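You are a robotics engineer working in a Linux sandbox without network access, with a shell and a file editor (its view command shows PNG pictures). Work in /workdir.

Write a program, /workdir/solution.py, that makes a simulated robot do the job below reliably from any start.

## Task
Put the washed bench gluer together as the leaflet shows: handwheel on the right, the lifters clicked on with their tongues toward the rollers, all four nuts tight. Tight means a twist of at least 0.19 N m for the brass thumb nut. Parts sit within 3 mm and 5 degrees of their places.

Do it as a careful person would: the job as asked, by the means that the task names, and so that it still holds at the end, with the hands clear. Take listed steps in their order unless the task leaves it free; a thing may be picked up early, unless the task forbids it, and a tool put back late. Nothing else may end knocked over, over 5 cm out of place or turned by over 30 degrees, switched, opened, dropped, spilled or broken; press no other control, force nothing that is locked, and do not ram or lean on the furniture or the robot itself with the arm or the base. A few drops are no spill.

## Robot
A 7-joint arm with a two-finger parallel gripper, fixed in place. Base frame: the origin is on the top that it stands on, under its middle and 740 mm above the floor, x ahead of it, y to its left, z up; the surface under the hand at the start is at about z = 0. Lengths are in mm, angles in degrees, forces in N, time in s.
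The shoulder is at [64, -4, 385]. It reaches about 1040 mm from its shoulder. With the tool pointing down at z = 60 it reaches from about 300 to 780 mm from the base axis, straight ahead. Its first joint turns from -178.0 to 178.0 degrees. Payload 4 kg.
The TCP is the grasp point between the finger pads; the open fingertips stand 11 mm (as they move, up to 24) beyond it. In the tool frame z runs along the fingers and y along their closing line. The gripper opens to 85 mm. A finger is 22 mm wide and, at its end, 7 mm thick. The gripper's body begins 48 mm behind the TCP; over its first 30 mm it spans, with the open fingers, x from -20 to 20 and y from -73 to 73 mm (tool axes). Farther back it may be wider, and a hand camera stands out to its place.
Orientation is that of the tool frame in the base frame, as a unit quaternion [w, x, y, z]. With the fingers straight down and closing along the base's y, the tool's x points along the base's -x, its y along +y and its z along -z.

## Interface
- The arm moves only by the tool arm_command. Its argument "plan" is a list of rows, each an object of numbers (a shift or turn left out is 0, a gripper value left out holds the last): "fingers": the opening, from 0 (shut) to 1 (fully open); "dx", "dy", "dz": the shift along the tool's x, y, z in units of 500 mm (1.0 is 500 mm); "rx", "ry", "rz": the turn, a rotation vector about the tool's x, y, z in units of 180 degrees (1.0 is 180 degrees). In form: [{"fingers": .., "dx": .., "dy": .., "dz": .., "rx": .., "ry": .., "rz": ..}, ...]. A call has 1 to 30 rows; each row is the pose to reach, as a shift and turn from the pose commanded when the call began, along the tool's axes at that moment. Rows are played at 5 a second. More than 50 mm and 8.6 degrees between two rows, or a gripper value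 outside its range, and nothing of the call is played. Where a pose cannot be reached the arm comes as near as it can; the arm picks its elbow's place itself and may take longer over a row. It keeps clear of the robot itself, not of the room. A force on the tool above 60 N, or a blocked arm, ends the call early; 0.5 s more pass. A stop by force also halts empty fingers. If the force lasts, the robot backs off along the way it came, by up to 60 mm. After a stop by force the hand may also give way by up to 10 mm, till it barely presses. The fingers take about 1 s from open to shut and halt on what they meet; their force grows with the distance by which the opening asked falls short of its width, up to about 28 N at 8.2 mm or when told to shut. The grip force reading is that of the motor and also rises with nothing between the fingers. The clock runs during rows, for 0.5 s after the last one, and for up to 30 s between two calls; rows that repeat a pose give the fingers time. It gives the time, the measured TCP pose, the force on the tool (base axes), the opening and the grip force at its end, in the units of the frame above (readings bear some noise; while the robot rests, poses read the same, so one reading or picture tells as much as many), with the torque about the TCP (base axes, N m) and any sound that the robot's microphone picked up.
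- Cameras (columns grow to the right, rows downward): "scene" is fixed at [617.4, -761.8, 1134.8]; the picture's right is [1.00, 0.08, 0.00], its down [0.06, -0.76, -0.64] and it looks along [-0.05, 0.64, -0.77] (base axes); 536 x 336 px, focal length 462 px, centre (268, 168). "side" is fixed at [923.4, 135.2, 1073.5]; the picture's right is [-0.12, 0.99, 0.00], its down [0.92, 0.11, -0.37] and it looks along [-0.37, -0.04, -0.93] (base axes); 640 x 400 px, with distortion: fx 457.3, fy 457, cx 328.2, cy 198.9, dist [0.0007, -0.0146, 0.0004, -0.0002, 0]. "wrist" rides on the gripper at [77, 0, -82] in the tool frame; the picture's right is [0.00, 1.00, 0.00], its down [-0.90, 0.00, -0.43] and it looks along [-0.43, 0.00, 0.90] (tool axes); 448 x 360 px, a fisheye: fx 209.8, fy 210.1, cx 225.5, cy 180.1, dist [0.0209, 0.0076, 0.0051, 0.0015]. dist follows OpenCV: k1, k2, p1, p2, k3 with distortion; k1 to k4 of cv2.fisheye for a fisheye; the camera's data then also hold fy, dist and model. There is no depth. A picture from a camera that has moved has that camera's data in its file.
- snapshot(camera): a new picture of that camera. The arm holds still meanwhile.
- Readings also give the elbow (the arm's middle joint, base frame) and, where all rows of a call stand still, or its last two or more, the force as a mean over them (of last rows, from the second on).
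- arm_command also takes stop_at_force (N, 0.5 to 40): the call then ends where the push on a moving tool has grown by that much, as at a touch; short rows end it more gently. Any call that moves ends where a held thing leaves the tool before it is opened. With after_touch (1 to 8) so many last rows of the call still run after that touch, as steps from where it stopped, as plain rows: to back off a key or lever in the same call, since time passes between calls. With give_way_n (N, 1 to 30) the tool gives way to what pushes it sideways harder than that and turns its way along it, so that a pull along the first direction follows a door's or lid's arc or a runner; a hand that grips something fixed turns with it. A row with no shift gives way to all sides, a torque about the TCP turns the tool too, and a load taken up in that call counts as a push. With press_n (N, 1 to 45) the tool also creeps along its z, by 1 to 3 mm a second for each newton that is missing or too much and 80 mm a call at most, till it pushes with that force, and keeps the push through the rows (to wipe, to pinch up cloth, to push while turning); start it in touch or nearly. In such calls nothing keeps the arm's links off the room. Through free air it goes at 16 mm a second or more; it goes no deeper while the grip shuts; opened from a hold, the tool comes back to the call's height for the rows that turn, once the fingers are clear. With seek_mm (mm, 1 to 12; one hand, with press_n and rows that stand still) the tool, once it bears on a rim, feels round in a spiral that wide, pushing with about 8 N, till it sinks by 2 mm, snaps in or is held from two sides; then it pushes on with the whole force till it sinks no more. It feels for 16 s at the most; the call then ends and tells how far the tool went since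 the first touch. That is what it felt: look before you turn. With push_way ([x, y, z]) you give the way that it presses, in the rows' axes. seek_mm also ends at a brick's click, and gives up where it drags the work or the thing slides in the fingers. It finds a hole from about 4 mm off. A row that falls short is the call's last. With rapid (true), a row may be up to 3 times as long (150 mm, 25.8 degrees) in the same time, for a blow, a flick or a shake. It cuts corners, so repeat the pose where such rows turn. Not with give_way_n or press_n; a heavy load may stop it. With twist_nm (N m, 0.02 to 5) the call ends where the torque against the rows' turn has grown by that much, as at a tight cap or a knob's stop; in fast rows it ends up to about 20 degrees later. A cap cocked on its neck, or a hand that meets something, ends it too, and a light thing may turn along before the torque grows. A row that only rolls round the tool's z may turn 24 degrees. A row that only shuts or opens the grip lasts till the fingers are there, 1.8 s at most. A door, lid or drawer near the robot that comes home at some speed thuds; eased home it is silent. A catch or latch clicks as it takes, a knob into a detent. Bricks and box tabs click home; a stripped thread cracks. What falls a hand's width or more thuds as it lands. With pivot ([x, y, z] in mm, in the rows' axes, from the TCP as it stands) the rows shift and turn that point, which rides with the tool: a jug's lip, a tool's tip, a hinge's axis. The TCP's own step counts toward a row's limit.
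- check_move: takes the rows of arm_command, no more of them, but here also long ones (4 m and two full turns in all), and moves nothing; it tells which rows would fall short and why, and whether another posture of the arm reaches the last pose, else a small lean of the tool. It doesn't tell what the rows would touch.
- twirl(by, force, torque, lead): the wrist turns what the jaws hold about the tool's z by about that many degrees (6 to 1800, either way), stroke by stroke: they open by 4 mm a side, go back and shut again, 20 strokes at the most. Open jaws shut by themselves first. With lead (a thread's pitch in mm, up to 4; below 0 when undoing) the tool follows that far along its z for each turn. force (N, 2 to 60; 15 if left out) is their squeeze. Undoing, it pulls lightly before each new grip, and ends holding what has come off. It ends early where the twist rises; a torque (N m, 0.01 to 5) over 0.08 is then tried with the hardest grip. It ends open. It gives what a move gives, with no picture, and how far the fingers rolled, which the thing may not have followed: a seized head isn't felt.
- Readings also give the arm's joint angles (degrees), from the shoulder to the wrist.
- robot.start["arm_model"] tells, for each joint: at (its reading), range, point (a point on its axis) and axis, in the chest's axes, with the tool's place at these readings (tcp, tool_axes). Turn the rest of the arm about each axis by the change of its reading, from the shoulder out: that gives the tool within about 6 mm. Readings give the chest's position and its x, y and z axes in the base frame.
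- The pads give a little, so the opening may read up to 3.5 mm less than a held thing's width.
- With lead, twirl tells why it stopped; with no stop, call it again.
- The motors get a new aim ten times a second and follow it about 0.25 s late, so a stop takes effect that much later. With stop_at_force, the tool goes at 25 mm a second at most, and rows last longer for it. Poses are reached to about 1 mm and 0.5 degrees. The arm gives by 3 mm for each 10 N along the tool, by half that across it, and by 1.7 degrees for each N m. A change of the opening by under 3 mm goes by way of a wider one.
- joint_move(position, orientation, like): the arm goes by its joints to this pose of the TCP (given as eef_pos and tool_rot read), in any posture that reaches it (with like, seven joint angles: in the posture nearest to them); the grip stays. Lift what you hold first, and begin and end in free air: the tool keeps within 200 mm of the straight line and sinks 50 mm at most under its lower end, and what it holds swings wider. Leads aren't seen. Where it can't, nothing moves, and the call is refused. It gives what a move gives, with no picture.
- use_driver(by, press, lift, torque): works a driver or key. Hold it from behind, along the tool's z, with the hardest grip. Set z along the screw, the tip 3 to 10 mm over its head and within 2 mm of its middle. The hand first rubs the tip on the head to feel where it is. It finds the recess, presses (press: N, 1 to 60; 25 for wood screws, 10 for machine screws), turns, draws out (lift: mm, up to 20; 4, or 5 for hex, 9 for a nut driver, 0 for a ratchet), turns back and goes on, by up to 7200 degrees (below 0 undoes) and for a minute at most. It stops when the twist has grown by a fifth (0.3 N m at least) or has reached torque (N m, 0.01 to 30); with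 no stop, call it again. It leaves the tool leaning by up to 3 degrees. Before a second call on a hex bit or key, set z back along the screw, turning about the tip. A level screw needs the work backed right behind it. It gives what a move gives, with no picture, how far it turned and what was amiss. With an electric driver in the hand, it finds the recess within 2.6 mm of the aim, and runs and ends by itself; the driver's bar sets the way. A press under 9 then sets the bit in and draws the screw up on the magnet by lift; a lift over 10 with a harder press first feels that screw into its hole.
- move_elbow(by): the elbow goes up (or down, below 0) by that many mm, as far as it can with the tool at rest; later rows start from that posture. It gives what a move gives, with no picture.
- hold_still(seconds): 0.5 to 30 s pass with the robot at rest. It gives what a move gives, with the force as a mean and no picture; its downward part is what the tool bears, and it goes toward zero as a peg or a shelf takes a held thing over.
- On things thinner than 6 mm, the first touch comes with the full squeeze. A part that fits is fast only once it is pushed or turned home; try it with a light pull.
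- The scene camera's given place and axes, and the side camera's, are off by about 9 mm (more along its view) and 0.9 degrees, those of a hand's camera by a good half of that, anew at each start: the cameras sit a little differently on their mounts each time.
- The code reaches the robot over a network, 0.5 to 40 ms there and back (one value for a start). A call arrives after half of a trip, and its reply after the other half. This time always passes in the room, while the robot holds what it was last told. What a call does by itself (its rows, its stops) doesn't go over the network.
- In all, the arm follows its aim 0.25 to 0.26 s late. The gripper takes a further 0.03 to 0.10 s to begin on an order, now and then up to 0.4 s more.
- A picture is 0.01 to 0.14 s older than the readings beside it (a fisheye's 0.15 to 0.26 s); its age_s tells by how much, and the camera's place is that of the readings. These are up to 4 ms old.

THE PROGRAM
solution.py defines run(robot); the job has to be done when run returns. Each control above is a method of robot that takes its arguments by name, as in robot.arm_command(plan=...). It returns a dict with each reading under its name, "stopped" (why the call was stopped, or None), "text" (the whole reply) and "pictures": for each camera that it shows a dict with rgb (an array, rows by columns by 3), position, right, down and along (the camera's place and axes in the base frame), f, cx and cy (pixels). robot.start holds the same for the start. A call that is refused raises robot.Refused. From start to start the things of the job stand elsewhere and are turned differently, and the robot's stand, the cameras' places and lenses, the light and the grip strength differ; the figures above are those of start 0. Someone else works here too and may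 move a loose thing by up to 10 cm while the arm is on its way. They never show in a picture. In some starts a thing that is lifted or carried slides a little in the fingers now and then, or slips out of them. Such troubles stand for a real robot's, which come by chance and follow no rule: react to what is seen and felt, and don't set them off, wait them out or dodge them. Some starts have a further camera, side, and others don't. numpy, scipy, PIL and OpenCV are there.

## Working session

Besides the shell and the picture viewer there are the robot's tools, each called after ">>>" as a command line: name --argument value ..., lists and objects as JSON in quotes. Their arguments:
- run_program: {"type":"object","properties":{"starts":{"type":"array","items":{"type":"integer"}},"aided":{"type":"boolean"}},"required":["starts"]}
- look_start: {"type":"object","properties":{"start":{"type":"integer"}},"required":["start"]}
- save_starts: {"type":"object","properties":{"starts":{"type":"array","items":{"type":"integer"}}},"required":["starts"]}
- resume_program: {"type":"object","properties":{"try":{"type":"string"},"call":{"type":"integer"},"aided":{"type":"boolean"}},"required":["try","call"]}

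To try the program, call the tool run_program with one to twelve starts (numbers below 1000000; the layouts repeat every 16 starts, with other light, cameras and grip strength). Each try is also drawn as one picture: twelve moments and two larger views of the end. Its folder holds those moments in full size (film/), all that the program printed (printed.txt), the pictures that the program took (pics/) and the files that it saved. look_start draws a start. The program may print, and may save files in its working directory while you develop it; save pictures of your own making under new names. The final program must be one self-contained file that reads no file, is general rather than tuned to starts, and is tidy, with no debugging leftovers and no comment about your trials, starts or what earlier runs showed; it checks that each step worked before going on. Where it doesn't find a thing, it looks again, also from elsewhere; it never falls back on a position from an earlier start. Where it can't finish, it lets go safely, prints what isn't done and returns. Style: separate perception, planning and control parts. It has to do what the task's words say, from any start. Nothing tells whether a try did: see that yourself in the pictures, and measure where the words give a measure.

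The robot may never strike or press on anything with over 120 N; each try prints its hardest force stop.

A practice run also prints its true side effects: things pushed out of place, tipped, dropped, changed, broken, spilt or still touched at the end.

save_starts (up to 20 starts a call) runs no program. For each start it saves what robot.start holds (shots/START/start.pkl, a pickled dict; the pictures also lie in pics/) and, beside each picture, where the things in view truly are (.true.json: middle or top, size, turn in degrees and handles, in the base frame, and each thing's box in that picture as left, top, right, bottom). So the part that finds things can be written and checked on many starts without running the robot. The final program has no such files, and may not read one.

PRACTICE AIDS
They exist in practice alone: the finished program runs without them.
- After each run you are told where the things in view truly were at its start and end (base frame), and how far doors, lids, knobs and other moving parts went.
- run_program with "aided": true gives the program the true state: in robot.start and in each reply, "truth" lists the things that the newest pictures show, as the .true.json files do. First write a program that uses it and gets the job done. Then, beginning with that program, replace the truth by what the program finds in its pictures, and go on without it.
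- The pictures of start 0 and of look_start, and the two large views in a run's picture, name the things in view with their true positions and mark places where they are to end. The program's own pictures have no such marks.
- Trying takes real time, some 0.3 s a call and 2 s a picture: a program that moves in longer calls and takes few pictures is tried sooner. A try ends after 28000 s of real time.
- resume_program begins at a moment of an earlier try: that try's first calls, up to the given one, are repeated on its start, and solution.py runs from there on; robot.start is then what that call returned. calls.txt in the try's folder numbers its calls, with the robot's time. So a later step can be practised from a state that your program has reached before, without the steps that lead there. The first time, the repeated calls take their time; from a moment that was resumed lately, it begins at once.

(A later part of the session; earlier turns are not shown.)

>>> run_program --starts '[0,3,4,9,11,14]' --aided true

```text
start 0: the program ran to its end; ended at 2728 s after 1877 calls; force stops 0; side effects: none; picture: runs/039_start0/film.png
truly, at the start (base frame, mm): glue trough middle [304.0, -152.0, 14.0], turned 72.0 degrees; brass glue roller middle [301.0, 37.0, 25.0], turned -30.0 degrees; rubber feed roller middle [236.0, 68.0, 24.0], turned -30.0 degrees; blue bearing block middle [668.0, 143.0, 17.0], turned -53.0 degrees; black top strap middle [775.0, 414.0, 6.0], turned 153.0 degrees; blue bearing block middle [717.0, 260.0, 17.0], turned -38.0 degrees; black top strap middle [588.0, 67.0, 6.0], turned 93.0 degrees; feed table middle [626.0, 447.0, 22.0], turned 53.0 degrees; brass thumb nut middle [661.0, 200.0, 6.0], turned 121.0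 degrees; brass thumb nut middle [682.0, 339.0, 6.0], turned 6.0 degrees; brass thumb nut middle [805.0, 226.0, 6.0], turned 138.0 degrees; brass thumb nut middle [814.0, 496.0, 6.0], turned 102.0 degrees; white sheet lifter middle [437.0, -10.0, 12.0], turned 97.0 degrees; white sheet lifter middle [542.0, 95.0, 12.0], turned 135.0 degrees; white sheet lifter middle [752.0, 164.0, 12.0], turned 17.0 degrees; leaflet middle [316.0, 422.0, 133.0], turned 53.0 degrees
truly, at the end (base frame, mm): glue trough middle [491.0, 194.0, 24.0], turned 45.0 degrees; brass glue roller middle [496.0, 199.0, 48.0], turned -45.0 degrees; rubber feed roller middle [493.0, 195.0, 81.0], turned -45.0 degrees; blue bearing block middle [437.0, 139.0, 69.0], turned -135.0 degrees; black top strap middle [546.0, 251.0, 92.0], turned -135.0 degrees; blue bearing block middle [547.0, 250.0, 69.0], turned 45.0 degrees; black top strap middle [436.0, 138.0, 92.0], turned -135.0 degrees; feed table middle [523.0, 164.0, 73.0], turned 45.0 degrees; brass thumb nut middle [418.0, 158.0, 111.0], turned 143.0 degrees; brass thumb nut middle [409.0, 743.0, 13.0], turned 136.0 degrees; brass thumb nut middle [565.0, 231.0, 111.0], turned -22.0 degrees; brass thumb nut middle [528.0, 268.0, 111.0], turned 19.0 degrees; white sheet lifter middle [467.0, 219.0, 60.0], turned 45.0 degrees; white sheet lifter middle [437.0, 189.0, 60.0], turned 45.0 degrees; white sheet lifter middle [497.0, 249.0, 60.0], turned 45.0 degrees; feed table rest middle [629.0, 456.0, 6.0], turned 52.0 degrees
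ok ["seat 14: gave up: ('TROUBLE', Trouble('no thumb nut is to be seen'))"] real 2192 calls 1877

start 3: the program ran to its end; ended at 2124 s after 1416 calls; force stops 0; side effects: none; picture: runs/039_start3/film.png
truly, at the start (base frame, mm): glue trough middle [702.0, -228.0, 14.0], turned 142.0 degrees; brass glue roller middle [655.0, -328.0, 25.0], turned 55.0 degrees; rubber feed roller middle [618.0, -390.0, 24.0], turned 55.0 degrees; blue bearing block middle [374.0, -191.0, 17.0], turned 65.0 degrees; black top strap middle [293.0, -47.0, 6.0], turned 162.0 degrees; blue bearing block middle [382.0, 45.0, 17.0], turned 149.0 degrees; black top strap middle [181.0, 201.0, 6.0], turned -73.0 degrees; feed table middle [327.0, 205.0, 10.0], turned -31.0 degrees; brass thumb nut middle [490.0, -10.0, 6.0], turned -52.0 degrees; brass thumb nut middle [465.0, 50.0, 6.0], turned -75.0 degrees; brass thumb nut middle [413.0, 153.0, 6.0], turned 138.0 degrees; brass thumb nut middle [248.0, 120.0, 6.0], turned -97.0 degrees; white sheet lifter middle [614.0, -25.0, 12.0], turned -129.0 degrees; white sheet lifter middle [591.0, -86.0, 12.0], turned -147.0 degrees; white sheet lifter middle [540.0, 34.0, 12.0], turned -5.0 degrees; leaflet middle [310.0, -388.0, 133.0], turned 147.0 degrees
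truly, at the end (base frame, mm): glue trough middle [443.0, -146.0, 24.0], turned 135.0 degrees; brass glue roller middle [439.0, -141.0, 48.0], turned 45.0 degrees; rubber feed roller middle [442.0, -145.0, 80.0], turned 47.0 degrees; blue bearing block middle [386.0, -89.0, 69.0], turned -45.0 degrees; black top strap middle [368.0, 61.0, 6.0], turned 73.0 degrees; blue bearing block middle [328.0, -56.0, 8.0], turned 71.0 degrees; black top strap middle [497.0, -201.0, 90.0], turned 135.0 degrees; feed table middle [473.0, -114.0, 73.0], turned 135.0 degrees; brass thumb nut middle [490.0, -10.0, 6.0], turned -52.0 degrees; brass thumb nut middle [465.0, 50.0, 6.0], turned -75.0 degrees; brass thumb nut middle [413.0, 153.0, 6.0], turned 138.0 degrees; brass thumb nut middle [248.0, 120.0, 6.0], turned -97.0 degrees; white sheet lifter middle [568.0, -85.0, 12.0], turned 176.0 degrees; white sheet lifter middle [418.0, -169.0, 60.0], turned 135.0 degrees; white sheet lifter middle [447.0, -199.0, 60.0], turned 135.0 degrees; leaflet middle [310.0, -388.0, 133.0], turned 147.0 degrees
RuntimeError("gave up: ('TROUBLE', Trouble('no top strap is to be seen'))") real 1848 calls 1416

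start 4: the program ran to its end; ended at 2555 s after 1666 calls; force stops 0; side effects: none; picture: runs/039_start4/film.png
truly, at the start (base frame, mm): glue trough middle [385.0, -59.0, 14.0], turned 55.0 degrees; brass glue roller middle [291.0, -12.0, 25.0], turned -49.0 degrees; rubber feed roller middle [239.0, 39.0, 24.0], turned -49.0 degrees; blue bearing block middle [426.0, 295.0, 17.0], turned -43.0 degrees; black top strap middle [721.0, 214.0, 6.0], turned 141.0 degrees; blue bearing block middle [448.0, 258.0, 17.0], turned -31.0 degrees; black top strap middle [778.0, 369.0, 6.0], turned 122.0 degrees; feed table middle [652.0, 401.0, 22.0], turned 12.0 degrees; brass thumb nut middle [627.0, 255.0, 6.0], turned -39.0 degrees; brass thumb nut middle [695.0, 292.0, 6.0], turned -60.0 degrees; brass thumb nut middle [808.0, 229.0, 6.0], turned 14.0 degrees; brass thumb nut middle [839.0, 326.0, 6.0], turned -137.0 degrees; white sheet lifter middle [578.0, -46.0, 12.0], turned 111.0 degrees; white sheet lifter middle [641.0, 199.0, 12.0], turned -7.0 degrees; white sheet lifter middle [651.0, 95.0, 12.0], turned 40.0 degrees; roller rest middle [263.0, 11.0, 14.0], turned 41.0 degrees
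truly, at the end (base frame, mm): glue trough middle [492.0, 195.0, 24.0], turned 45.0 degrees; brass glue roller middle [496.0, 198.0, 48.0], turned -45.0 degrees; rubber feed roller middle [491.0, 194.0, 81.0], turned -45.0 degrees; blue bearing block middle [547.0, 250.0, 69.0], turned -135.0 degrees; black top strap middle [436.0, 139.0, 92.0], turned 45.0 degrees; blue bearing block middle [436.0, 139.0, 69.0], turned 45.0 degrees; black top strap middle [547.0, 250.0, 92.0], turned -135.0 degrees; feed table middle [523.0, 163.0, 73.0], turned 45.0 degrees; brass thumb nut middle [418.0, 158.0, 111.0], turned 167.0 degrees; brass thumb nut middle [565.0, 231.0, 111.0], turned 173.0 degrees; brass thumb nut middle [632.0, 798.0, 6.0], turned -155.0 degrees; brass thumb nut middle [528.0, 268.0, 111.0], turned -31.0 degrees; white sheet lifter middle [437.0, 189.0, 60.0], turned 45.0 degrees; white sheet lifter middle [467.0, 219.0, 60.0], turned 45.0 degrees; white sheet lifter middle [496.0, 35.0, 7.0], turned -114.0 degrees; leaflet middle [349.0, 448.0, 133.0], turned 38.0 degrees
ok ["seat 4: BLE', Trouble('the fingers cannot get at the sheet lifter'))", "seat 14: gave up: ('TROUBLE', Trouble('no thumb nut is to be seen'))"] real 2204 calls 1666

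start 9: the program ran to its end; ended at 2371 s after 1605 calls; force stops 0; side effects: none; picture: runs/039_start9/film.png
truly, at the start (base frame, mm): glue trough middle [629.0, 456.0, 14.0], turned -29.0 degrees; brass glue roller middle [665.0, 309.0, 25.0], turned 122.0 degrees; rubber feed roller middle [708.0, 251.0, 24.0], turned 122.0 degrees; blue bearing block middle [-2.0, 497.0, 17.0], turned -94.0 degrees; black top strap middle [284.0, 169.0, 6.0], turned -173.0 degrees; blue bearing block middle [152.0, 526.0, 17.0], turned -139.0 degrees; black top strap middle [287.0, 516.0, 6.0], turned -151.0 degrees; feed table middle [5.0, 364.0, 10.0], turned 9.0 degrees; brass thumb nut middle [264.0, 293.0, 6.0], turned -127.0 degrees; brass thumb nut middle [204.0, 317.0, 6.0], turned -137.0 degrees; brass thumb nut middle [241.0, 441.0, 6.0], turned 152.0 degrees; brass thumb nut middle [-24.0, 454.0, 6.0], turned 35.0 degrees; white sheet lifter middle [457.0, 497.0, 12.0], turned 32.0 degrees; white sheet lifter middle [469.0, 432.0, 12.0], turned -103.0 degrees; white sheet lifter middle [381.0, 437.0, 12.0], turned 19.0 degrees; feed table rest middle [160.0, 225.0, 6.0], turned -180.0 degrees
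truly, at the end (base frame, mm): glue trough middle [414.0, 311.0, 24.0], turned -180.0 degrees; brass glue roller middle [410.0, 310.0, 48.0], turned 90.0 degrees; rubber feed roller middle [415.0, 311.0, 81.0], turned 90.0 degrees; blue bearing block middle [338.0, 310.0, 69.0], turned 0.0 degrees; black top strap middle [494.0, 310.0, 92.0], turned 180.0 degrees; blue bearing block middle [494.0, 311.0, 69.0], turned 0.0 degrees; black top strap middle [337.0, 310.0, 92.0], turned 0.0 degrees; feed table middle [416.0, 355.0, 73.0], turned -180.0 degrees; brass thumb nut middle [493.0, 284.0, 111.0], turned -15.0 degrees; brass thumb nut middle [337.0, 336.0, 111.0], turned 74.0 degrees; brass thumb nut middle [337.0, 284.0, 111.0], turned -161.0 degrees; brass thumb nut middle [493.0, 336.0, 111.0], turned -45.0 degrees; white sheet lifter middle [335.0, 445.0, 7.0], turned 158.0 degrees; white sheet lifter middle [373.0, 276.0, 60.0], turned 180.0 degrees; white sheet lifter middle [457.0, 276.0, 60.0], turned -180.0 degrees; roller rest middle [688.0, 281.0, 14.0], turned -148.0 degrees
ok ['a sheet lifter was not heard to click'] real 1968 calls 1605

start 11: the program ran to its end; ended at 3103 s after 1896 calls; force stops 0; side effects: none; picture: runs/039_start11/film.png
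truly, at the start (base frame, mm): glue trough middle [633.0, 419.0, 14.0], turned -144.0 degrees; brass glue roller middle [710.0, 239.0, 25.0], turned 72.0 degrees; rubber feed roller middle [694.0, 168.0, 24.0], turned 72.0 degrees; blue bearing block middle [338.0, 465.0, 17.0], turned -79.0 degrees; black top strap middle [210.0, 310.0, 6.0], turned 168.0 degrees; blue bearing block middle [475.0, 151.0, 17.0], turned -89.0 degrees; black top strap middle [12.0, 439.0, 6.0], turned 152.0 degrees; feed table middle [59.0, 292.0, 10.0], turned 173.0 degrees; brass thumb nut middle [269.0, 242.0, 6.0], turned 82.0 degrees; brass thumb nut middle [219.0, 412.0, 6.0], turned 167.0 degrees; brass thumb nut middle [160.0, 440.0, 6.0], turned -53.0 degrees; brass thumb nut middle [78.0, 460.0, 6.0], turned 104.0 degrees; white sheet lifter middle [501.0, 388.0, 12.0], turned 125.0 degrees; white sheet lifter middle [323.0, 382.0, 12.0], turned -157.0 degrees; white sheet lifter middle [386.0, 343.0, 12.0], turned 1.0 degrees; feed table rest middle [160.0, 175.0, 6.0], turned -180.0 degrees
truly, at the end (base frame, mm): glue trough middle [416.0, 260.0, 24.0], turned -180.0 degrees; brass glue roller middle [409.0, 260.0, 48.0], turned 90.0 degrees; rubber feed roller middle [413.0, 260.0, 81.0], turned 90.0 degrees; blue bearing block middle [494.0, 259.0, 69.0], turned -180.0 degrees; black top strap middle [493.0, 260.0, 92.0], turned 0.0 degrees; blue bearing block middle [336.0, 260.0, 69.0], turned 180.0 degrees; black top strap middle [337.0, 261.0, 93.0], turned 0.0 degrees; feed table middle [414.0, 305.0, 73.0], turned -180.0 degrees; brass thumb nut middle [493.0, 234.0, 111.0], turned -44.0 degrees; brass thumb nut middle [337.0, 286.0, 111.0], turned -63.0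 degrees; brass thumb nut middle [375.0, 230.0, 50.0], turned 1.0 degrees; brass thumb nut middle [337.0, 234.0, 111.0], turned 52.0 degrees; white sheet lifter middle [415.0, 226.0, 60.0], turned 180.0 degrees; white sheet lifter middle [457.0, 226.0, 60.0], turned 180.0 degrees; white sheet lifter middle [441.0, 304.0, 17.0], turned -163.0 degrees; feed table rest middle [160.0, 175.0, 6.0], turned -180.0 degrees
RuntimeError('wall clock') real 3292 calls 1895

start 14: the program ran to its end; ended at 2154 s after 1468 calls; force stops 0; side effects: none; picture: runs/039_start14/film.png
truly, at the start (base frame, mm): glue trough middle [499.0, -739.0, 14.0], turned 80.0 degrees; brass glue roller middle [291.0, -685.0, 25.0], turned 21.0 degrees; rubber feed roller middle [226.0, -717.0, 24.0], turned 21.0 degrees; blue bearing block middle [409.0, -73.0, 17.0], turned -139.0 degrees; black top strap middle [302.0, 35.0, 6.0], turned 154.0 degrees; blue bearing block middle [383.0, -266.0, 17.0], turned -94.0 degrees; black top strap middle [444.0, 53.0, 6.0], turned -29.0 degrees; feed table middle [263.0, -155.0, 22.0], turned 72.0 degrees; brass thumb nut middle [353.0, -189.0, 6.0], turned -110.0 degrees; brass thumb nut middle [486.0, -291.0, 6.0], turned -159.0 degrees; brass thumb nut middle [412.0, -208.0, 6.0], turned 143.0 degrees; brass thumb nut middle [507.0, -181.0, 6.0], turned 16.0 degrees; white sheet lifter middle [397.0, -615.0, 12.0], turned -145.0 degrees; white sheet lifter middle [465.0, -459.0, 12.0], turned -115.0 degrees; white sheet lifter middle [516.0, -377.0, 12.0], turned 130.0 degrees; feed table rest middle [264.0, -155.0, 6.0], turned 72.0 degrees
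truly, at the end (base frame, mm): glue trough middle [311.0, -415.0, 24.0], turned 90.0 degrees; brass glue roller middle [310.0, -410.0, 48.0], turned 0.0 degrees; rubber feed roller middle [309.0, -414.0, 81.0], turned 0.0 degrees; blue bearing block middle [309.0, -336.0, 69.0], turned 90.0 degrees; black top strap middle [311.0, -494.0, 92.0], turned -90.0 degrees; blue bearing block middle [310.0, -494.0, 69.0], turned 90.0 degrees; black top strap middle [310.0, -337.0, 92.0], turned 90.0 degrees; feed table middle [354.0, -415.0, 73.0], turned 90.0 degrees; brass thumb nut middle [284.0, -337.0, 111.0], turned 28.0 degrees; brass thumb nut middle [284.0, -493.0, 111.0], turned 143.0 degrees; brass thumb nut middle [336.0, -337.0, 111.0], turned 94.0 degrees; brass thumb nut middle [336.0, -493.0, 111.0], turned 114.0 degrees; white sheet lifter middle [275.0, -457.0, 60.0], turned 90.0 degrees; white sheet lifter middle [275.0, -415.0, 60.0], turned 91.0 degrees; white sheet lifter middle [275.0, -373.0, 60.0], turned 90.0 degrees; roller rest middle [261.0, -702.0, 14.0], turned 112.0 degrees
ok [] real 1732 calls 1468
```

```bash
cd /workdir; P='DROP|TROUBLE|SKIP|search|found|put down|hover|confirm|done'; echo == 3; grep -E "$P" runs/039_start3/log.txt | grep -v "dropped for\|^ " | cut -c1-130 | sed -n '5,200p'
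```

```text
== 3
[146] confirm 0.85 rise 0.5 0.45
[147] CHECKPOINT done1
[162] hover sheet lifter [590.55 -86.01  12.03] moved 0.12 0.75 score 0.72
[172] DROP sheet lifter [-137.24 -103.19   72.31]
[186] hover sheet lifter [ 612.51 -169.56   12.02] moved 0.15 0.54 score 0.64
[213] confirm 0.87 rise 0.31 0.5
[214] CHECKPOINT done2
[228] hover sheet lifter [613.6  -24.9   12.02] moved 0.2 0.53 score 0.88
[243] DROP sheet lifter [-144.69  -36.33  116.9 ]
[266] search sheet lifter [ 562.63 -228.73    0.  ] [ 554.12 -216.96   25.  ]
[286] hover sheet lifter [ 558.03 -217.82   12.21] moved 0.33 0.33 score 0.82
[297] TROUBLE the fingers missed the sheet lifter
[301] hover sheet lifter [539.84  34.09  12.1 ] moved 0.26 0.63 score 0.91
[334] confirm 0.88 rise 1.11 0.74
[335] CHECKPOINT done3
[368] hover sheet lifter [ 556.87 -210.4    12.09] moved 0.21 1.0 score 0.91
[383] put down at -0.0 [-0.1 -0.2  0.3] eased 0.0 [-0.  0. -1.]
[390] hover sheet lifter [568.46 -70.76  12.03] moved 0.85 0.82 score 0.79
[402] TROUBLE the fingers missed the sheet lifter
[406] hover sheet lifter [567.52 -77.32  12.1 ] moved 0.12 0.86 score 0.82
[417] TROUBLE the fingers missed the sheet lifter
[462] hover sheet lifter [375.36 201.37  12.01] moved 0.0 0.0 score 0.6
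[475] TROUBLE the fingers missed the sheet lifter
[480] TROUBLE the sheet lifter is no longer where it was
[520] hover sheet lifter [375.55 201.56  12.  ] moved 0.0 0.0 score 0.59
SKIPPED gave up: ('TROUBLE', Trouble('the fingers missed the sheet lifter'))
[533] CHECKPOINT done4
[548] TROUBLE the sheet lifter is no longer where it was
[606] hover sheet lifter [320.51 233.52  12.01] moved 0.0 0.0 score 0.56
[616] TROUBLE the fingers missed the sheet lifter
[682] TROUBLE the sheet lifter is no longer where it was
[750] hover feed table [326.87 205.43   9.48] moved 1.23 0.1 score 0.76
[775] confirm 0.75 rise 0.62 0.94
[776] CHECKPOINT done5
[791] hover bearing block [ 374.22 -190.74   16.94] moved 0.06 0.2 score 0.93
[807] DROP bearing block [-137.69    0.17  103.94]
[817] confirm 0.61 rise -0.3 0.43
[818] CHECKPOINT done6
[831] hover bearing block [382.19  44.42  16.61] moved 0.99 0.28 score 0.92
[842] DROP bearing block [141.54  -0.12 160.7 ]
[853] confirm 0.0 rise 0.5 0.44
[858] confirm 0.0 rise 1.15 1.25
[863] confirm 0.0 rise 0.37 0.51
[869] hover bearing block [ 559.09 -237.79   16.95] moved 0.06 0.41 score 0.88
[900] confirm 0.72 rise 1.15 1.66
[901] CHECKPOINT done7
[918] hover feed roller [ 616.88 -389.89   23.92] moved 0.88 0.02 score 0.79
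[941] confirm 0.79 rise 0.36 1.17
[942] CHECKPOINT done8
[956] hover top strap [291.73 -46.66   5.64] moved 0.88 0.35 score 0.88
[965] TROUBLE the fingers missed the top strap
[970] hover top strap [180.54 201.36   5.71] moved 0.48 0.21 score 0.86
[984] put down at -0.08 [ 0.5  0.5 -0.6] eased 0.0 [0. 0. 1.]
[992] hover top strap [368.59  58.     5.92] moved 1.21 0.83 score 0.75
[1003] DROP top strap [136.54 -14.61 145.53]
[1027] search top strap [356.25 -38.82   0.  ] [349.94 -32.39  28.86]
[1042] found 0.73 [345.7  -31.93  21.78] [ 0.01 -0.01 -1.  ]
[1047] hover top strap [345.34 -32.11  21.81] moved 0.4 0.37 score 0.8
[1078] confirm 0.7 rise -3.2 0.5
[1082] confirm 0.75 rise -2.7 0.7
[1083] CHECKPOINT done9
[1098] hover top strap [296.14 -37.76  10.94] moved 7.98 2.31 score 0.7
[1102] hover top strap [291.92 -45.48   5.94] moved 15.98 89.96 score 0.84
[1106] hover top strap [291.8  -46.38   5.91] moved 0.92 0.15 score 0.83
[1115] TROUBLE the fingers missed the top strap
[1121] hover top strap [292.55 -44.61   5.92] moved 1.67 0.68 score 0.82
[1129] TROUBLE the fingers missed the top strap
[1196] hover top strap [291.62 -47.52   5.94] moved 1.84 0.07 score 0.91
[1210] put down at -0.39 [ 0.6  0.4 -0.4] eased 15.02 [0. 0. 1.]
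[1218] hover top strap [368.03  54.48   5.91] moved 2.44 0.48 score 0.86
[1232] DROP top strap [141.81  -0.34 110.78]
[1262] search top strap [342.18 -44.07   0.  ] None
[1277] found 0.39 [368.75  60.69   6.23] [-0.04 -0.02 -1.  ]
[1279] confirm 0.16 rise -0.59 0.25
[1286] confirm 0.16 rise 1.07 1.1
[1291] confirm 0.16 rise 1.31 0.76
[1355] TROUBLE no top strap is to be seen
RuntimeError: gave up: ('TROUBLE', Trouble('no top strap is to be seen'))
```

```bash
cd /workdir; P='DROP|TROUBLE|SKIP|search|found|put down|hover|confirm|done'; echo == 9; grep -E "$P" runs/039_start9/log.txt | grep -v "dropped for\|^ " | cut -c1-130 | sed -n '7,42p'; echo == 4;  grep -E "$P" runs/039_start4/log.txt | grep -v "dropped for\|^ " | cut -c1-130 | sed -n '/done3/,/done4/p;/done10/,$p' | grep -v "hover\|put down\|confirm"; for s in 0 11; do echo == $s; grep -E "DROP|TROUBLE|SKIP|search|found|done" runs/039_start$s/log.txt | grep -v "dropped for\|^ " | cut -c1-110 | tail -32; done
```

```text
== 9
[146] hover glue roller [669.8  311.14  24.64] moved 0.84 0.22 score 0.88
[169] confirm 0.9 rise 1.08 0.71
[170] CHECKPOINT done1
[184] hover sheet lifter [468.7  431.93  12.09] moved 0.86 0.24 score 0.87
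[201] DROP sheet lifter [  0.51  93.24 116.99]
[211] confirm 0.73 rise -0.61 0.18
[222] CHECKPOINT done2
[235] hover sheet lifter [415.64 216.5   12.01] moved 0.52 0.33 score 0.92
[245] DROP sheet lifter [  1.02  94.7  125.32]
[258] confirm 0.02 rise -0.62 0.25
[264] confirm 0.14 rise 0.2 1.21
[269] confirm 0.13 rise 0.26 1.18
[274] hover sheet lifter [381.37 436.91  12.06] moved 0.11 0.65 score 0.87
[310] confirm 0.91 rise 0.94 1.37
[311] CHECKPOINT done3
[326] hover sheet lifter [457.28 496.73  12.  ] moved 0.37 0.58 score 0.91
[341] DROP sheet lifter [-45.64  85.26 116.49]
[353] hover sheet lifter [414.54 215.73  12.06] moved 0.29 0.09 score 0.92
[375] confirm 0.93 rise 0.8 0.3
[376] CHECKPOINT done4
[390] hover feed table [  5.72 364.09   9.26] moved 0.3 0.17 score 0.75
[403] TROUBLE the fingers missed the feed table
[408] TROUBLE the feed table is no longer where it was
[459] hover feed table [-21.79 307.5    9.19] moved 0.98 0.04 score 0.8
[464] hover feed table [-21.37 307.18   9.27] moved 0.5 0.3 score 0.77
[475] put down at 0.5 [-0.8  0.2 -0.4] eased 0.0 [0. 0. 1.]
[482] hover feed table [204.67 373.62   9.49] moved 0.72 0.23 score 0.84
[505] confirm 0.79 rise 0.82 0.45
[506] CHECKPOINT done5
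[519] hover bearing block [152.72 526.31  17.04] moved 0.8 0.25 score 0.96
[532] DROP bearing block [-139.28   22.54  123.53]
[542] confirm 0.0 rise 1.73 0.55
[546] confirm 0.0 rise 1.81 0.76
[551] confirm 0.0 rise 1.63 0.49
[556] hover bearing block [554.5  288.15  17.1 ] moved 0.46 0.07 score 0.95
[583] confirm 0.77 rise 1.59 0.88
== 4
[475] CHECKPOINT done3
[519] TROUBLE the sheet lifter is no longer where it was
[561] TROUBLE the sheet lifter is no longer where it was
[593] TROUBLE the fingers cannot get at the sheet lifter
[597] TROUBLE the fingers cannot get at the sheet lifter
SKIPPED gave up: ('TROUBLE', Trouble('the fingers cannot get at the sheet lifter'))
[616] CHECKPOINT done4
[1048] CHECKPOINT done10
[1076] DROP thumb nut [-78.33  92.16 109.73]
[1132] CHECKPOINT done11
[1157] DROP thumb nut [154.56 -34.09 111.  ]
[1204] CHECKPOINT done12
[1251] DROP thumb nut [ 99.02  25.03 143.98]
[1277] search thumb nut [543.91 282.15   0.  ] None
[1355] CHECKPOINT done13
[1428] TROUBLE no thumb nut is to be seen
[1488] TROUBLE no thumb nut is to be seen
[1547] TROUBLE no thumb nut is to be seen
[1606] TROUBLE no thumb nut is to be seen
SKIPPED gave up: ('TROUBLE', Trouble('no thumb nut is to be seen'))
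[1665] CHECKPOINT done14
== 0
[257] CHECKPOINT done2
[307] DROP sheet lifter [-134.71   50.67  116.97]
[363] CHECKPOINT done3
[388] DROP sheet lifter [ 170.25 -162.32   85.88]
[476] CHECKPOINT done4
[516] CHECKPOINT done5
[538] DROP bearing block [  87.74 -161.23  102.51]
[561] TROUBLE the arm stopped on its way: stopped in row 9: the held thing left the tool; the commanded pose i
[642] CHECKPOINT done6
[668] DROP bearing block [ 99.04   0.05 171.75]
[775] CHECKPOINT done7
[814] CHECKPOINT done8
[845] DROP top strap [-97.22  -0.85 150.34]
[902] CHECKPOINT done9
[948] TROUBLE the arm stopped on its way: stopped in row 12: the held thing left the tool; the commanded pose 
[973] TROUBLE the arm stopped on its way: stopped in row 12: the held thing left the tool; the commanded pose 
[1016] CHECKPOINT done10
[1042] DROP thumb nut [-79.68  90.57 112.58]
[1176] CHECKPOINT done11
[1202] DROP thumb nut [141.88 -25.77 116.03]
[1383] CHECKPOINT done12
[1415] DROP thumb nut [ 80.67  49.27 147.36]
[1439] search thumb nut [513.63 286.37   0.  ] None
[1483] TROUBLE the arm stopped on its way: stopped in row 8: the held thing left the tool; the commanded pose 
[1490] search thumb nut [737.1  427.46   0.  ] None
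[1557] CHECKPOINT done13
[1629] TROUBLE no thumb nut is to be seen
[1687] TROUBLE no thumb nut is to be seen
[1746] TROUBLE no thumb nut is to be seen
[1813] TROUBLE no thumb nut is to be seen
SKIPPED gave up: ('TROUBLE', Trouble('no thumb nut is to be seen'))
[1875] CHECKPOINT done14
== 11
[400] found 0.93 [353.67 166.8    7.01] [ 1.    0.01 -0.05]
[492] CHECKPOINT done3
[506] TROUBLE the fingers cannot get at the sheet lifter
[590] TROUBLE the fingers cannot get at the sheet lifter
[611] TROUBLE the sheet lifter is no longer where it was
[682] TROUBLE the fingers cannot get at the sheet lifter
SKIPPED gave up: ('TROUBLE', Trouble('the fingers missed the sheet lifter'))
[765] CHECKPOINT done4
[786] TROUBLE the sheet lifter is no longer where it was
[812] TROUBLE the fingers missed the sheet lifter
[887] TROUBLE the fingers missed the sheet lifter
[968] CHECKPOINT done5
[996] DROP bearing block [-138.63   19.68  121.2 ]
[1099] CHECKPOINT done6
[1121] DROP bearing block [ 149.23 -121.22   91.1 ]
[1220] CHECKPOINT done7
[1260] CHECKPOINT done8
[1292] DROP top strap [142.42  90.86 149.86]
[1349] TROUBLE the robot refused joint_move: it found no way there; nothing moved
Trying again, as the robot refused joint_move: it found no way there; nothing moved.
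[1397] CHECKPOINT done9
[1429] DROP top strap [ 79.15  -0.33 161.42]
[1511] CHECKPOINT done10
[1536] DROP thumb nut [145.11  29.14  84.8 ]
[1677] CHECKPOINT done11
[1703] DROP thumb nut [ 171.68 -111.13  109.85]
[1751] CHECKPOINT done12
[1785] DROP thumb nut [ 76.66  25.36 149.75]
[1811] search thumb nut [338.43 234.66   0.  ] [374.95 229.13  51.34]
[1827] found 0.91 [374.72 229.41  49.53] [-0.53 -0.84  0.14]
[1843] TROUBLE the fingers cannot get at the thumb nut
[1886] CHECKPOINT done13
```

```bash
cd /workdir; ls; cat final.sh; cat build.sh; wc -l src/*.py; ls dev
```

```text
build.sh
dev
final.sh
pics
runs
shots
solution.py
src
src_033
src_036
start0
v
#!/bin/bash
# writes the stripped program to solution.py
cd /workdir; python - <<'P'
import glob, re, ast
out = []
for line in ''.join(open(f).read() for f in sorted(glob.glob('src/*.py'))).split('\n'):
    if re.match(r'\s*(log|show|checkpoint|dump)\(', line) or line.endswith('# dev'): continue
    out.append(line)
text = '\n'.join(out).rstrip() + '\n'
ast.parse(text)
assert not re.search(r'\b(show|checkpoint|dump)\(|[^.]\blog\(', text)
open('solution.py', 'w').write(text)
print(len(out), 'lines; longest', max(map(len, out)))
P
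#!/bin/bash
# build.sh [dev files...]
cd /workdir; cat src/*.py "$@" > solution.py; python -c "import ast;ast.parse(open('solution.py').read())" && wc -l solution.py
    85 src/a_head.py
   133 src/b_shape.py
   239 src/c_parts.py
   248 src/d_percep.py
   246 src/e_find.py
   141 src/e_search.py
    94 src/f_scene.py
   193 src/g_plan.py
   313 src/h_grasp.py
   166 src/i_control.py
   162 src/j_eyes.py
   400 src/k_job.py
  2420 total
base.py
c1.py
core.py
core0.py
e1.py
e10.py
e2.py
e3.py
e4.py
e5.py
e6.py
e7.py
e8.py
e9.py
ed.py
f1.py
f2.py
f3.py
f4.py
f5.py
f6.py
f7.py
f8.py
frame.pkl
lg.sh
m.py
p1.py
p2.py
p3.py
p4.py
p5.py
p5b.py
p6.py
p7.py
p8.py
rec.py
stats.pkl
t1.py
t10.py
t11.py
t12.py
t13.py
t14.py
t15.py
t16.py
t17.py
t18.py
t19.py
t2.py
t20.py
t21.py
t22.py
t23.py
t24.py
t25.py
t26.py
t27.py
t28.py
t29.py
t3.py
t30.py
t31.py
t32.py
t33.py
t34.py
t35.py
t36.py
t37.py
t38.py
t39.py
t4.py
t40.py
t41.py
t42.py
t43.py
t5.py
t6.py
t7.py
t8.py
t9.py
vw.py
```

```bash
cd /workdir; cat src/k_job.py
```

```text
class Hand:
    """Takes things, carries them and puts them down, and knows what it holds."""

    EMPTY = 1.0

    def __init__(self, arm, eyes, planner):
        self.arm, self.eyes, self.planner, self.scene = arm, eyes, planner, eyes.scene
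        self.hold, self.parted_at, self.doubts = None, np.zeros(3), 0

    @property
    def held_pose(self):
        return self.arm.T @ self.hold.in_hand

    def tool_for(self, goal, rise=0.0):
        return shifted(goal @ inverse(self.hold.in_hand), rise * Z)

    def height_over(self, goal):
        middle = self.hold.thing.kind.middle
        return (apply(self.held_pose, middle) - apply(goal, middle))[2]

    def grips(self, grip):
        return max(grip.width - 3.5, self.EMPTY) < self.arm.opening < grip.width + 3.0

    def approach(self, thing, plan):
        """Hovers over a thing and plans anew till a close look bears the plan out.  Returns plan's hold and goal."""
        choice = plan(thing)
        for _ in range(4):
            if choice is None:
                return None, None
            hold, before = choice[0], thing.T
            self.arm.travel(hold.backed(hold.HOVER), self.planner.space(), Arm.FULL_OPENING)
            view = self.eyes.view()
            self.scene.review(view)
            settled = thing in self.scene.loose and thing.T[2, 2] > 0.5 and not thing.setbacks
            self.scene.discover([view], flat_pose(*thing.middle[:2]), (150, 150), () if settled else [thing.kind])
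            if thing not in self.scene.loose:
                raise Trouble(f"the {thing.kind.name} is no longer where it was")
            log("hover", thing.kind.name, thing.middle, "moved", distance(before, thing.T), angle_between(before, thing.T), "score", thing.score)
            if (distance(before, thing.T) < 5 and angle_between(before, thing.T) < 5
                    and self.planner.can_take(hold, self.planner.space(thing), 1.0)):
                return choice
            choice = plan(thing)
        raise Trouble(f"the {thing.kind.name} cannot be made out")

    def take(self, hold):
        """Goes down from over the thing, shuts the fingers on it and lifts it."""
        arm, thing = self.arm, hold.thing
        arm.follow([hold.backed(hold.HOVER - 10)], 6.0, hold.opening)
        if arm.feel(hold.backed(12), 6.0, 5.0):
            arm.feel(hold.tool, 4.0, 3.0)
        short = (inverse(hold.tool) @ arm.T)[2, 3]
        log("short", short, arm.stopped) if abs(short) > 2.5 else None
        if abs(short) < 2.5 or not arm.stopped:
            arm.settle(hold.tool, 1.0, 2)
        if distance(arm.T, hold.tool) < 3.0:
            hold.shut_at(arm.T)
            arm.set_fingers(0)
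            log("grip", arm.opening, hold.grip.width, "off", apply(inverse(arm.T), hold.tool[:3, 3]), "force", arm.reply["grip_force"])
            if self.grips(hold.grip):
                return self.lift(hold)
            arm.set_fingers(hold.opening)
        arm.follow([hold.backed(hold.HOVER)], 12.0)
        thing.missed_from.append(hold.tool)
        self.eyes.inspect(thing.middle)
        raise Trouble(f"the fingers missed the {thing.kind.name}")

    def lift(self, hold):
        """Lifts what the fingers have shut on; if it does not come along as it should, puts it back."""
        arm, thing = self.arm, hold.thing
        path = [arm.T] + [shifted(arm.T, d) for d in self.planner.way_out(hold)]
        log("way out", path[-1][:3, 3] - path[0][:3, 3]) if len(path) > 2 else None
        self.scene.loose.remove(thing)
        self.hold = hold
        for T in path[1:]:
            if not arm.follow([T], 8.0 if T is path[-1] else 4.0):
                break
        try:
            self.check()
        except Trouble:
            if arm.opening > self.EMPTY:
                arm.follow(path[-2::-1], 2.0, stop_at_force=4.0)
                self.let_go(hold.opening)
                self.eyes.inspect(thing.middle)
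            raise

    def check(self):
        """Makes sure that the thing is still held, and measures how it sits in the fingers."""
        hold = self.hold
        view = self.eyes.view()
        found = fit_held(hold.thing.kind, hold.in_hand, hold.pads, view, self.scene.things())
        show(view, [Thing(hold.thing.kind, view.tool @ hold.in_hand), found])
        log("held", found.score, "w", self.arm.opening, "force", self.arm.force)
        if not self.grips(hold.grip) or found.score < 0.3 - 0.08 * self.doubts:
            self.doubts += self.grips(hold.grip)
            raise Trouble(f"the {hold.thing.kind.name} is not in the fingers as it was taken")
        hold.in_hand = inverse(view.tool) @ found.T

    def carry(self, goal, rise):
        """Takes the thing to a height over its goal."""
        hold, end = self.hold, self.tool_for(goal, rise)
        for T in (self.planner.way_round(hold, self.arm.T, end) if hold.thing.shape.radius < 60 else []) + [end]:
            self.arm.travel(T, self.planner.space(), hold.grip.width, hold.load, 30.0)

    def lower(self, seat, goal):
        """Lets the part down into its guides by touch, feeling for them if need be.  True if it went in."""
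        def is_in(within):
            return self.grips(self.hold.grip) and (self.height_over(goal) < seat.stop + within or self.arm.clicked)

        arm = self.arm
        for aside in seat.asides:
            aim = shifted(goal, aside * self.scene.frame.T[:3, 0])
            above = self.tool_for(aim, seat.entry + 4)
            if arm.feel(above, 5.0, 5.0):
                arm.settle(above, 0.5, 2)
                if len(seat.asides) == 1 or arm.feel(self.tool_for(aim, seat.entry - 6), 2.5, 1.0):
                    arm.feel(self.tool_for(aim, seat.stop - 4), 5.0, 2.0)
            log("down", (apply(self.held_pose, seat.kind.middle) - apply(goal, seat.kind.middle)) @ self.scene.frame.T[:3, :3], arm.sounds[-1:])
            if self.height_over(goal) < seat.entry - 10 or not self.grips(self.hold.grip):
                break
        if not is_in(2.5) and self.grips(self.hold.grip):
            arm.press(9.0, 3.0)
            log("seek", (apply(self.held_pose, seat.kind.middle) - apply(goal, seat.kind.middle)) @ self.scene.frame.T[:3, :3])
        return is_in(4.8)

    def let_go(self, opening=None):
        """Opens the fingers a little and draws the hand up."""
        hold, self.hold, self.parted_at = self.hold, None, self.held_pose[:3, 3]
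        self.arm.set_fingers(opening or hold.grip.width + Planner.RELEASE_PLAY)
        self.withdraw()

    def withdraw(self):
        self.arm.feel(shifted(self.arm.T, 30 * Z), 8.0, 5.0)
        self.arm.follow([shifted(self.arm.T, 30 * Z)], 15.0)

    def put_down(self, goal):
        """Sets the thing down on the bench, by touch."""
        release = self.hold.eased(goal)
        self.carry(release, 40)
        if self.arm.feel(self.tool_for(release, 10), 3.0, 4.0):
            self.arm.feel(self.tool_for(release, -6), 2.5, 1.5)
        log("put down at", self.height_over(release), self.arm.force, "eased", angle_between(goal, release), goal[2, :3])
        if self.arm.opening < self.EMPTY:
            raise Trouble(f"the {self.hold.thing.kind.name} slipped out")
        self.scene.loose.append(Thing(self.hold.thing.kind, goal))
        self.let_go()

    def empty(self):
        """After trouble: sets down what is held, or looks for it where it was lost."""
        if self.hold is None:
            return
        self.arm.call("hold_still", seconds=0.5)
        thing, place = self.hold.thing, self.held_pose[:3, 3] * (1, 1, 0)
        self.arm.feel(shifted(self.arm.T, max(140 - self.held_pose[2, 3], 10) * Z), 15.0, 5.0)
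        if self.arm.opening > self.EMPTY:
            thing.T = self.held_pose
            choice = self.planner.to_bench(thing, held=self.hold)
            if choice is None:
                raise Trouble(f"there is no room to put the {thing.kind.name} down")
            self.put_down(choice[1])
            place = choice[1][:3, 3]
        self.hold, self.parted_at = None, place
        self.eyes.find_lost(thing.kind, place)


class Job:
    """Fits the parts one by one, and checks each."""

    def __init__(self, robot):
        self.arm, self.scene = Arm(robot), Scene()
        self.eyes, self.planner = Eyes(self.arm, self.scene), Planner(self.arm.reach, self.scene)
        self.hand = Hand(self.arm, self.eyes, self.planner)
        self.todo, self.flaws = list(SEATS), []

    def get_to_know_bench(self):
        self.scene.map_bare_bench(self.eyes.survey(self.eyes.find_station(), PARTS))

    def choose(self, seat):
        """The handiest loose part for a seat."""
        def rank(thing):
            covered = self.planner.in_the_way(thing) is not None
            return thing.setbacks, covered, thing.score < Scene.CERTAIN, distance(thing.T, self.goal_of(seat))
        return min(self.eyes.locate(seat.kind), key=rank)

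    def fetch(self, seat):
        """Gets a part for this seat into the hand, held so that it can be fitted.  Returns its goal pose."""
        for _ in range(6):
            thing = self.choose(seat)
            cover = self.planner.in_the_way(thing)
            try:
                if not cover:
                    hold, goal = self.hand.approach(thing, lambda t: self.planner.to_seat(t, seat))
                    if hold:
                        self.hand.take(hold)
                        return goal
                self.shift(cover or thing, None if cover else seat)
            except Trouble:
                thing.setbacks += 1
                raise
        raise Trouble(f"the {seat.kind.name} cannot be held as it needs to be")

    def shift(self, thing, seat):
        """Moves a thing to bare bench: out of the way, or to be taken anew from there for its seat.

        If the fingers cannot get at it, a part that crowds it is moved instead.
        """
        for part in [thing] + self.planner.neighbours(thing):
            hold, goal = self.hand.approach(part, lambda t: self.planner.to_bench(t, seat if t is thing else None))
            if hold:
                self.hand.take(hold)
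                return self.hand.put_down(goal)
        self.eyes.inspect(thing.middle)
        raise Trouble(f"the fingers cannot get at the {thing.kind.name}")

    def insert(self, seat, goal):
        """Carries the held part over its seat and lets it down; if it will not go in, looks at it anew."""
        arm, hand = self.arm, self.hand
        for _ in range(3):
            hand.carry(goal, seat.entry + 25)
            hand.check()
            checkpoint(self, f"over{SEATS.index(seat)}", goal=goal)
            if hand.lower(seat, goal):
                return
            arm.feel(shifted(arm.T, (seat.entry + 15 - min(hand.height_over(goal), seat.entry)) * Z), 15.0, 4.0)
        raise Trouble(f"the {seat.kind.name} will not go onto its seat")

    def release(self, seat):
        """Pushes the part home where it needs that, and lets go of it."""
        if seat.kind is LIFTER and not self.arm.clicked:
            self.arm.press(10.0)
        if seat.kind in (BLOCK, STRAP):
            self.arm.rub(2.0 * unit(seat.place[0, 3] * self.scene.frame.T[:3, 0]), 6.0)
            log("rub", self.hand.height_over(self.goal_of(seat)))
        self.hand.let_go()
        self.arm.set_fingers(Arm.FULL_OPENING)

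    def is_on(self, seat):
        """Looks whether a part sits on this seat.  One that sits wrongly there counts as loose again.

        A nut that sinks past the thread's start without being turned is upside down.
        """
        kind, goal = seat.kind, self.goal_of(seat)
        itself = [t for t in self.scene.loose if t.kind is kind and overlaps(t, [Thing(kind, goal)])]
        others, target, views = self.scene.things(*itself), apply(goal, kind.middle), []
        for roll, least, play in ((None, 0.58, 3.0), (70, 0.58, 3.0), (-70, 0.5, 4.0)):
            at_hand = roll is None and np.linalg.norm(self.arm.T[:3, 3] - target) < 130
            view = self.eyes.view() if at_hand else self.eyes.look(target, 200, wish=roll and (0, roll))
            views += filter(None, [view])
            found = fit_seated(kind, goal, views, others, np.arange(0, seat.stop + 1, 4.0))
            log("confirm", found.score, "rise", highest_rise(found, goal), angle_between(found.T, goal))
            show(views[-1], [Thing(kind, goal), found])
            if found.score > least and abs(highest_rise(found, goal) - seat.stop) < play:
                return True
        found = fit_seated(kind, goal, views, others, np.arange(0, seat.entry + 1, 4.0))
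        if kind is NUT and highest_rise(found, goal) < seat.stop:
            found.T = found.T @ kind.turned(X, 180)
        if found.score > Scene.SURE and highest_rise(found, goal) > 0:
            self.scene.add(found)
        return False

    def goal_of(self, seat):
        return self.scene.frame.T @ seat.place

    def go_over(self, point, opening, rolls):
        """Puts the upright fingers' tips 30 mm over a point of the gluer, and returns the pose that would touch it."""
        at, frame = point + fingertip(opening) * Z, self.scene.frame.T[:3, :3]
        tools = [pose(at, frame @ turn_about(Z, roll) @ Reach.DOWN) for roll in rolls]
        tool = min(tools, key=lambda T: self.arm.reach.strain(T) + angle_between(T, self.arm.T) / 90)
        self.arm.travel(shifted(tool, 30 * Z), self.planner.space(), opening)
        return tool

    def click_home(self, lifter):
        """Presses on a lifter's back with shut fingers till it clicks."""
        for force in (10.0, 18.0):
            tool = self.go_over(apply(lifter.T, LIFTER.shape.high * Z), 0.0, range(0, 360, 90))
            self.arm.feel(shifted(tool, -7 * Z), force, 2.0)
            self.hand.withdraw()
            if self.arm.clicked:
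                return
        self.flaws.append("a sheet lifter was not heard to click")

    def screw_down(self, nut):
        """Runs a nut that sits on its thread down to the strap."""
        arm, width, height, stiff = self.arm, NUT.grips[0].width, 7.5, False
        self.go_over(nut.T[:3, 3] + (height + 2.5) * Z, width + 12, range(0, 360, 15))
        arm.raise_elbow(25.0)
        for _ in range(8):
            found = fit_seated(NUT, nut.T, [self.eyes.view()], self.scene.things(nut), (height, 0, 4, 8))
            if found.score > 0.4:
                height = max(found.T[2, 3] - nut.T[2, 3], 0)
            log("nut", found.score, height, stiff, arm.reply["elbow"])
            tool = pose(nut.T[:3, 3] + (height + 2.5 + fingertip(width)) * Z, turn_about(Z, yaw_of(arm.T)) @ Reach.DOWN)
            if distance(arm.T, tool) > 4 and not arm.feel(tool, 5.0, 3.0):
                raise Trouble("the fingers do not get round a thumb nut")
            arm.settle(tool, 0.7, 2)
            if stiff and height < 2.0:
                return
            stiff = arm.twirl(height / THREAD_PITCH * 360 + 200, 0.13)
            height = max(height - arm.reply["fingers rolled"] / 360 * THREAD_PITCH, 0)
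        raise Trouble("a thumb nut does not run down its thread")

    def tighten(self):
        """Turns the nut between the fingers on, stroke by stroke, then tests that it stands the twist asked for."""
        checkpoint(self, f"snug{len(self.scene.fitted)}")
        arm = self.arm
        arm.follow([arm.T @ pose(R=turn_about(Z, min(arm.reply["joint angles"][6] + 65, 0)))])
        for _ in range(3):
            for _ in range(4):
                arm.wrench(90, TIGHT_TWIST + 0.14)
            if arm.wrench(60, TIGHT_TWIST + 0.03):
                return
        self.flaws.append("a thumb nut may not be tight")

    def secure(self, seat, part):
        """Clicks on or screws down a part that sits on its seat."""
        if seat.kind is LIFTER and not self.arm.clicked:
            self.click_home(part)
        if seat.kind is NUT:
            self.screw_down(part)
            self.tighten()
            self.hand.withdraw()

    def place(self, seat):
        """Gets a part onto its seat, trying anew after trouble."""
        for tries_left in range(7, -1, -1):
            goal = None
            try:
                self.hand.empty()
                goal = self.fetch(seat)
                self.arm.sounds.clear()
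                self.insert(seat, goal)
                self.release(seat)
            except Trouble as trouble:
                log("TROUBLE", trouble)
                if not tries_left:
                    raise
                print(f"Trying again, as {trouble}.")
                with contextlib.suppress(Trouble):
                    self.hand.empty()
            near = np.linalg.norm((self.hand.parted_at - self.goal_of(seat)[:3, 3])[:2]) < 100
            if goal is not None and self.hand.hold is None and near and self.is_on(seat):
                return
        raise Trouble(f"the {seat.kind.name} does not stay on its seat")

    def fit(self, seat):
        self.hand.doubts = 0
        self.eyes.overlook()
        self.place(seat)
        part = Thing(seat.kind, self.goal_of(seat))
        self.scene.loose = [t for t in self.scene.loose if not overlaps(t, [part])]
        self.scene.fitted.append(part)
        for tries_left in (2, 1, 0):
            try:
                self.secure(seat, part)
                return self.todo.remove(seat)
            except Trouble as trouble:
                log("TROUBLE", trouble)
                if not tries_left:
                    raise
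                print(f"Trying again, as {trouble}.")
                self.hand.withdraw()

    def looks_displaced(self, part, views):
        others = self.scene.things(part)
        if evidence(part.shape, part.T, views, others)[2] < 0.5:
            return False
        found = fit_seated(part.kind, part.T, views, others)
        log("final", part.kind.name, found.score, highest_rise(found, part.T))
        return found.score < 0.35 or abs(highest_rise(found, part.T)) > 4.0

    def look_over(self):
        """Checks that the parts in sight are all still in their places; where in doubt, from further sides."""
        target, views, doubted = apply(self.scene.frame.T, 70 * Z), [], self.scene.fitted
        for rolls in ((60, -60), (-130, 0, 130)):
            if doubted:
                views += filter(None, [self.eyes.look(target, 220, wish=(0, roll)) for roll in rolls])
                doubted = [part for part in doubted if self.looks_displaced(part, views)]
        self.flaws += [f"a {part.kind.name} does not look in place" for part in doubted]

    def stand_clear(self):
        """Sets down what is still held, and takes the hand up out of the way."""
        with contextlib.suppress(Trouble):
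            self.hand.empty()
        if self.hand.hold is None and self.arm.T[2, 3] < 220:
            with contextlib.suppress(Trouble):
                self.arm.feel(shifted(self.arm.T, (220 - self.arm.T[2, 3]) * Z), 10.0, 5.0)


def run(robot):
    job = Job(robot)
    try:
        job.get_to_know_bench()
        for seat in SEATS:
            job.fit(seat)
        job.look_over()
    except Exception as trouble:
        job.flaws.append(f"{trouble}; still to fit: {', '.join(seat.kind.name for seat in job.todo) or 'nothing'}")
    job.stand_clear()
    print("Not done: " + "; ".join(job.flaws) if job.flaws else "The bench gluer is put together.")
```

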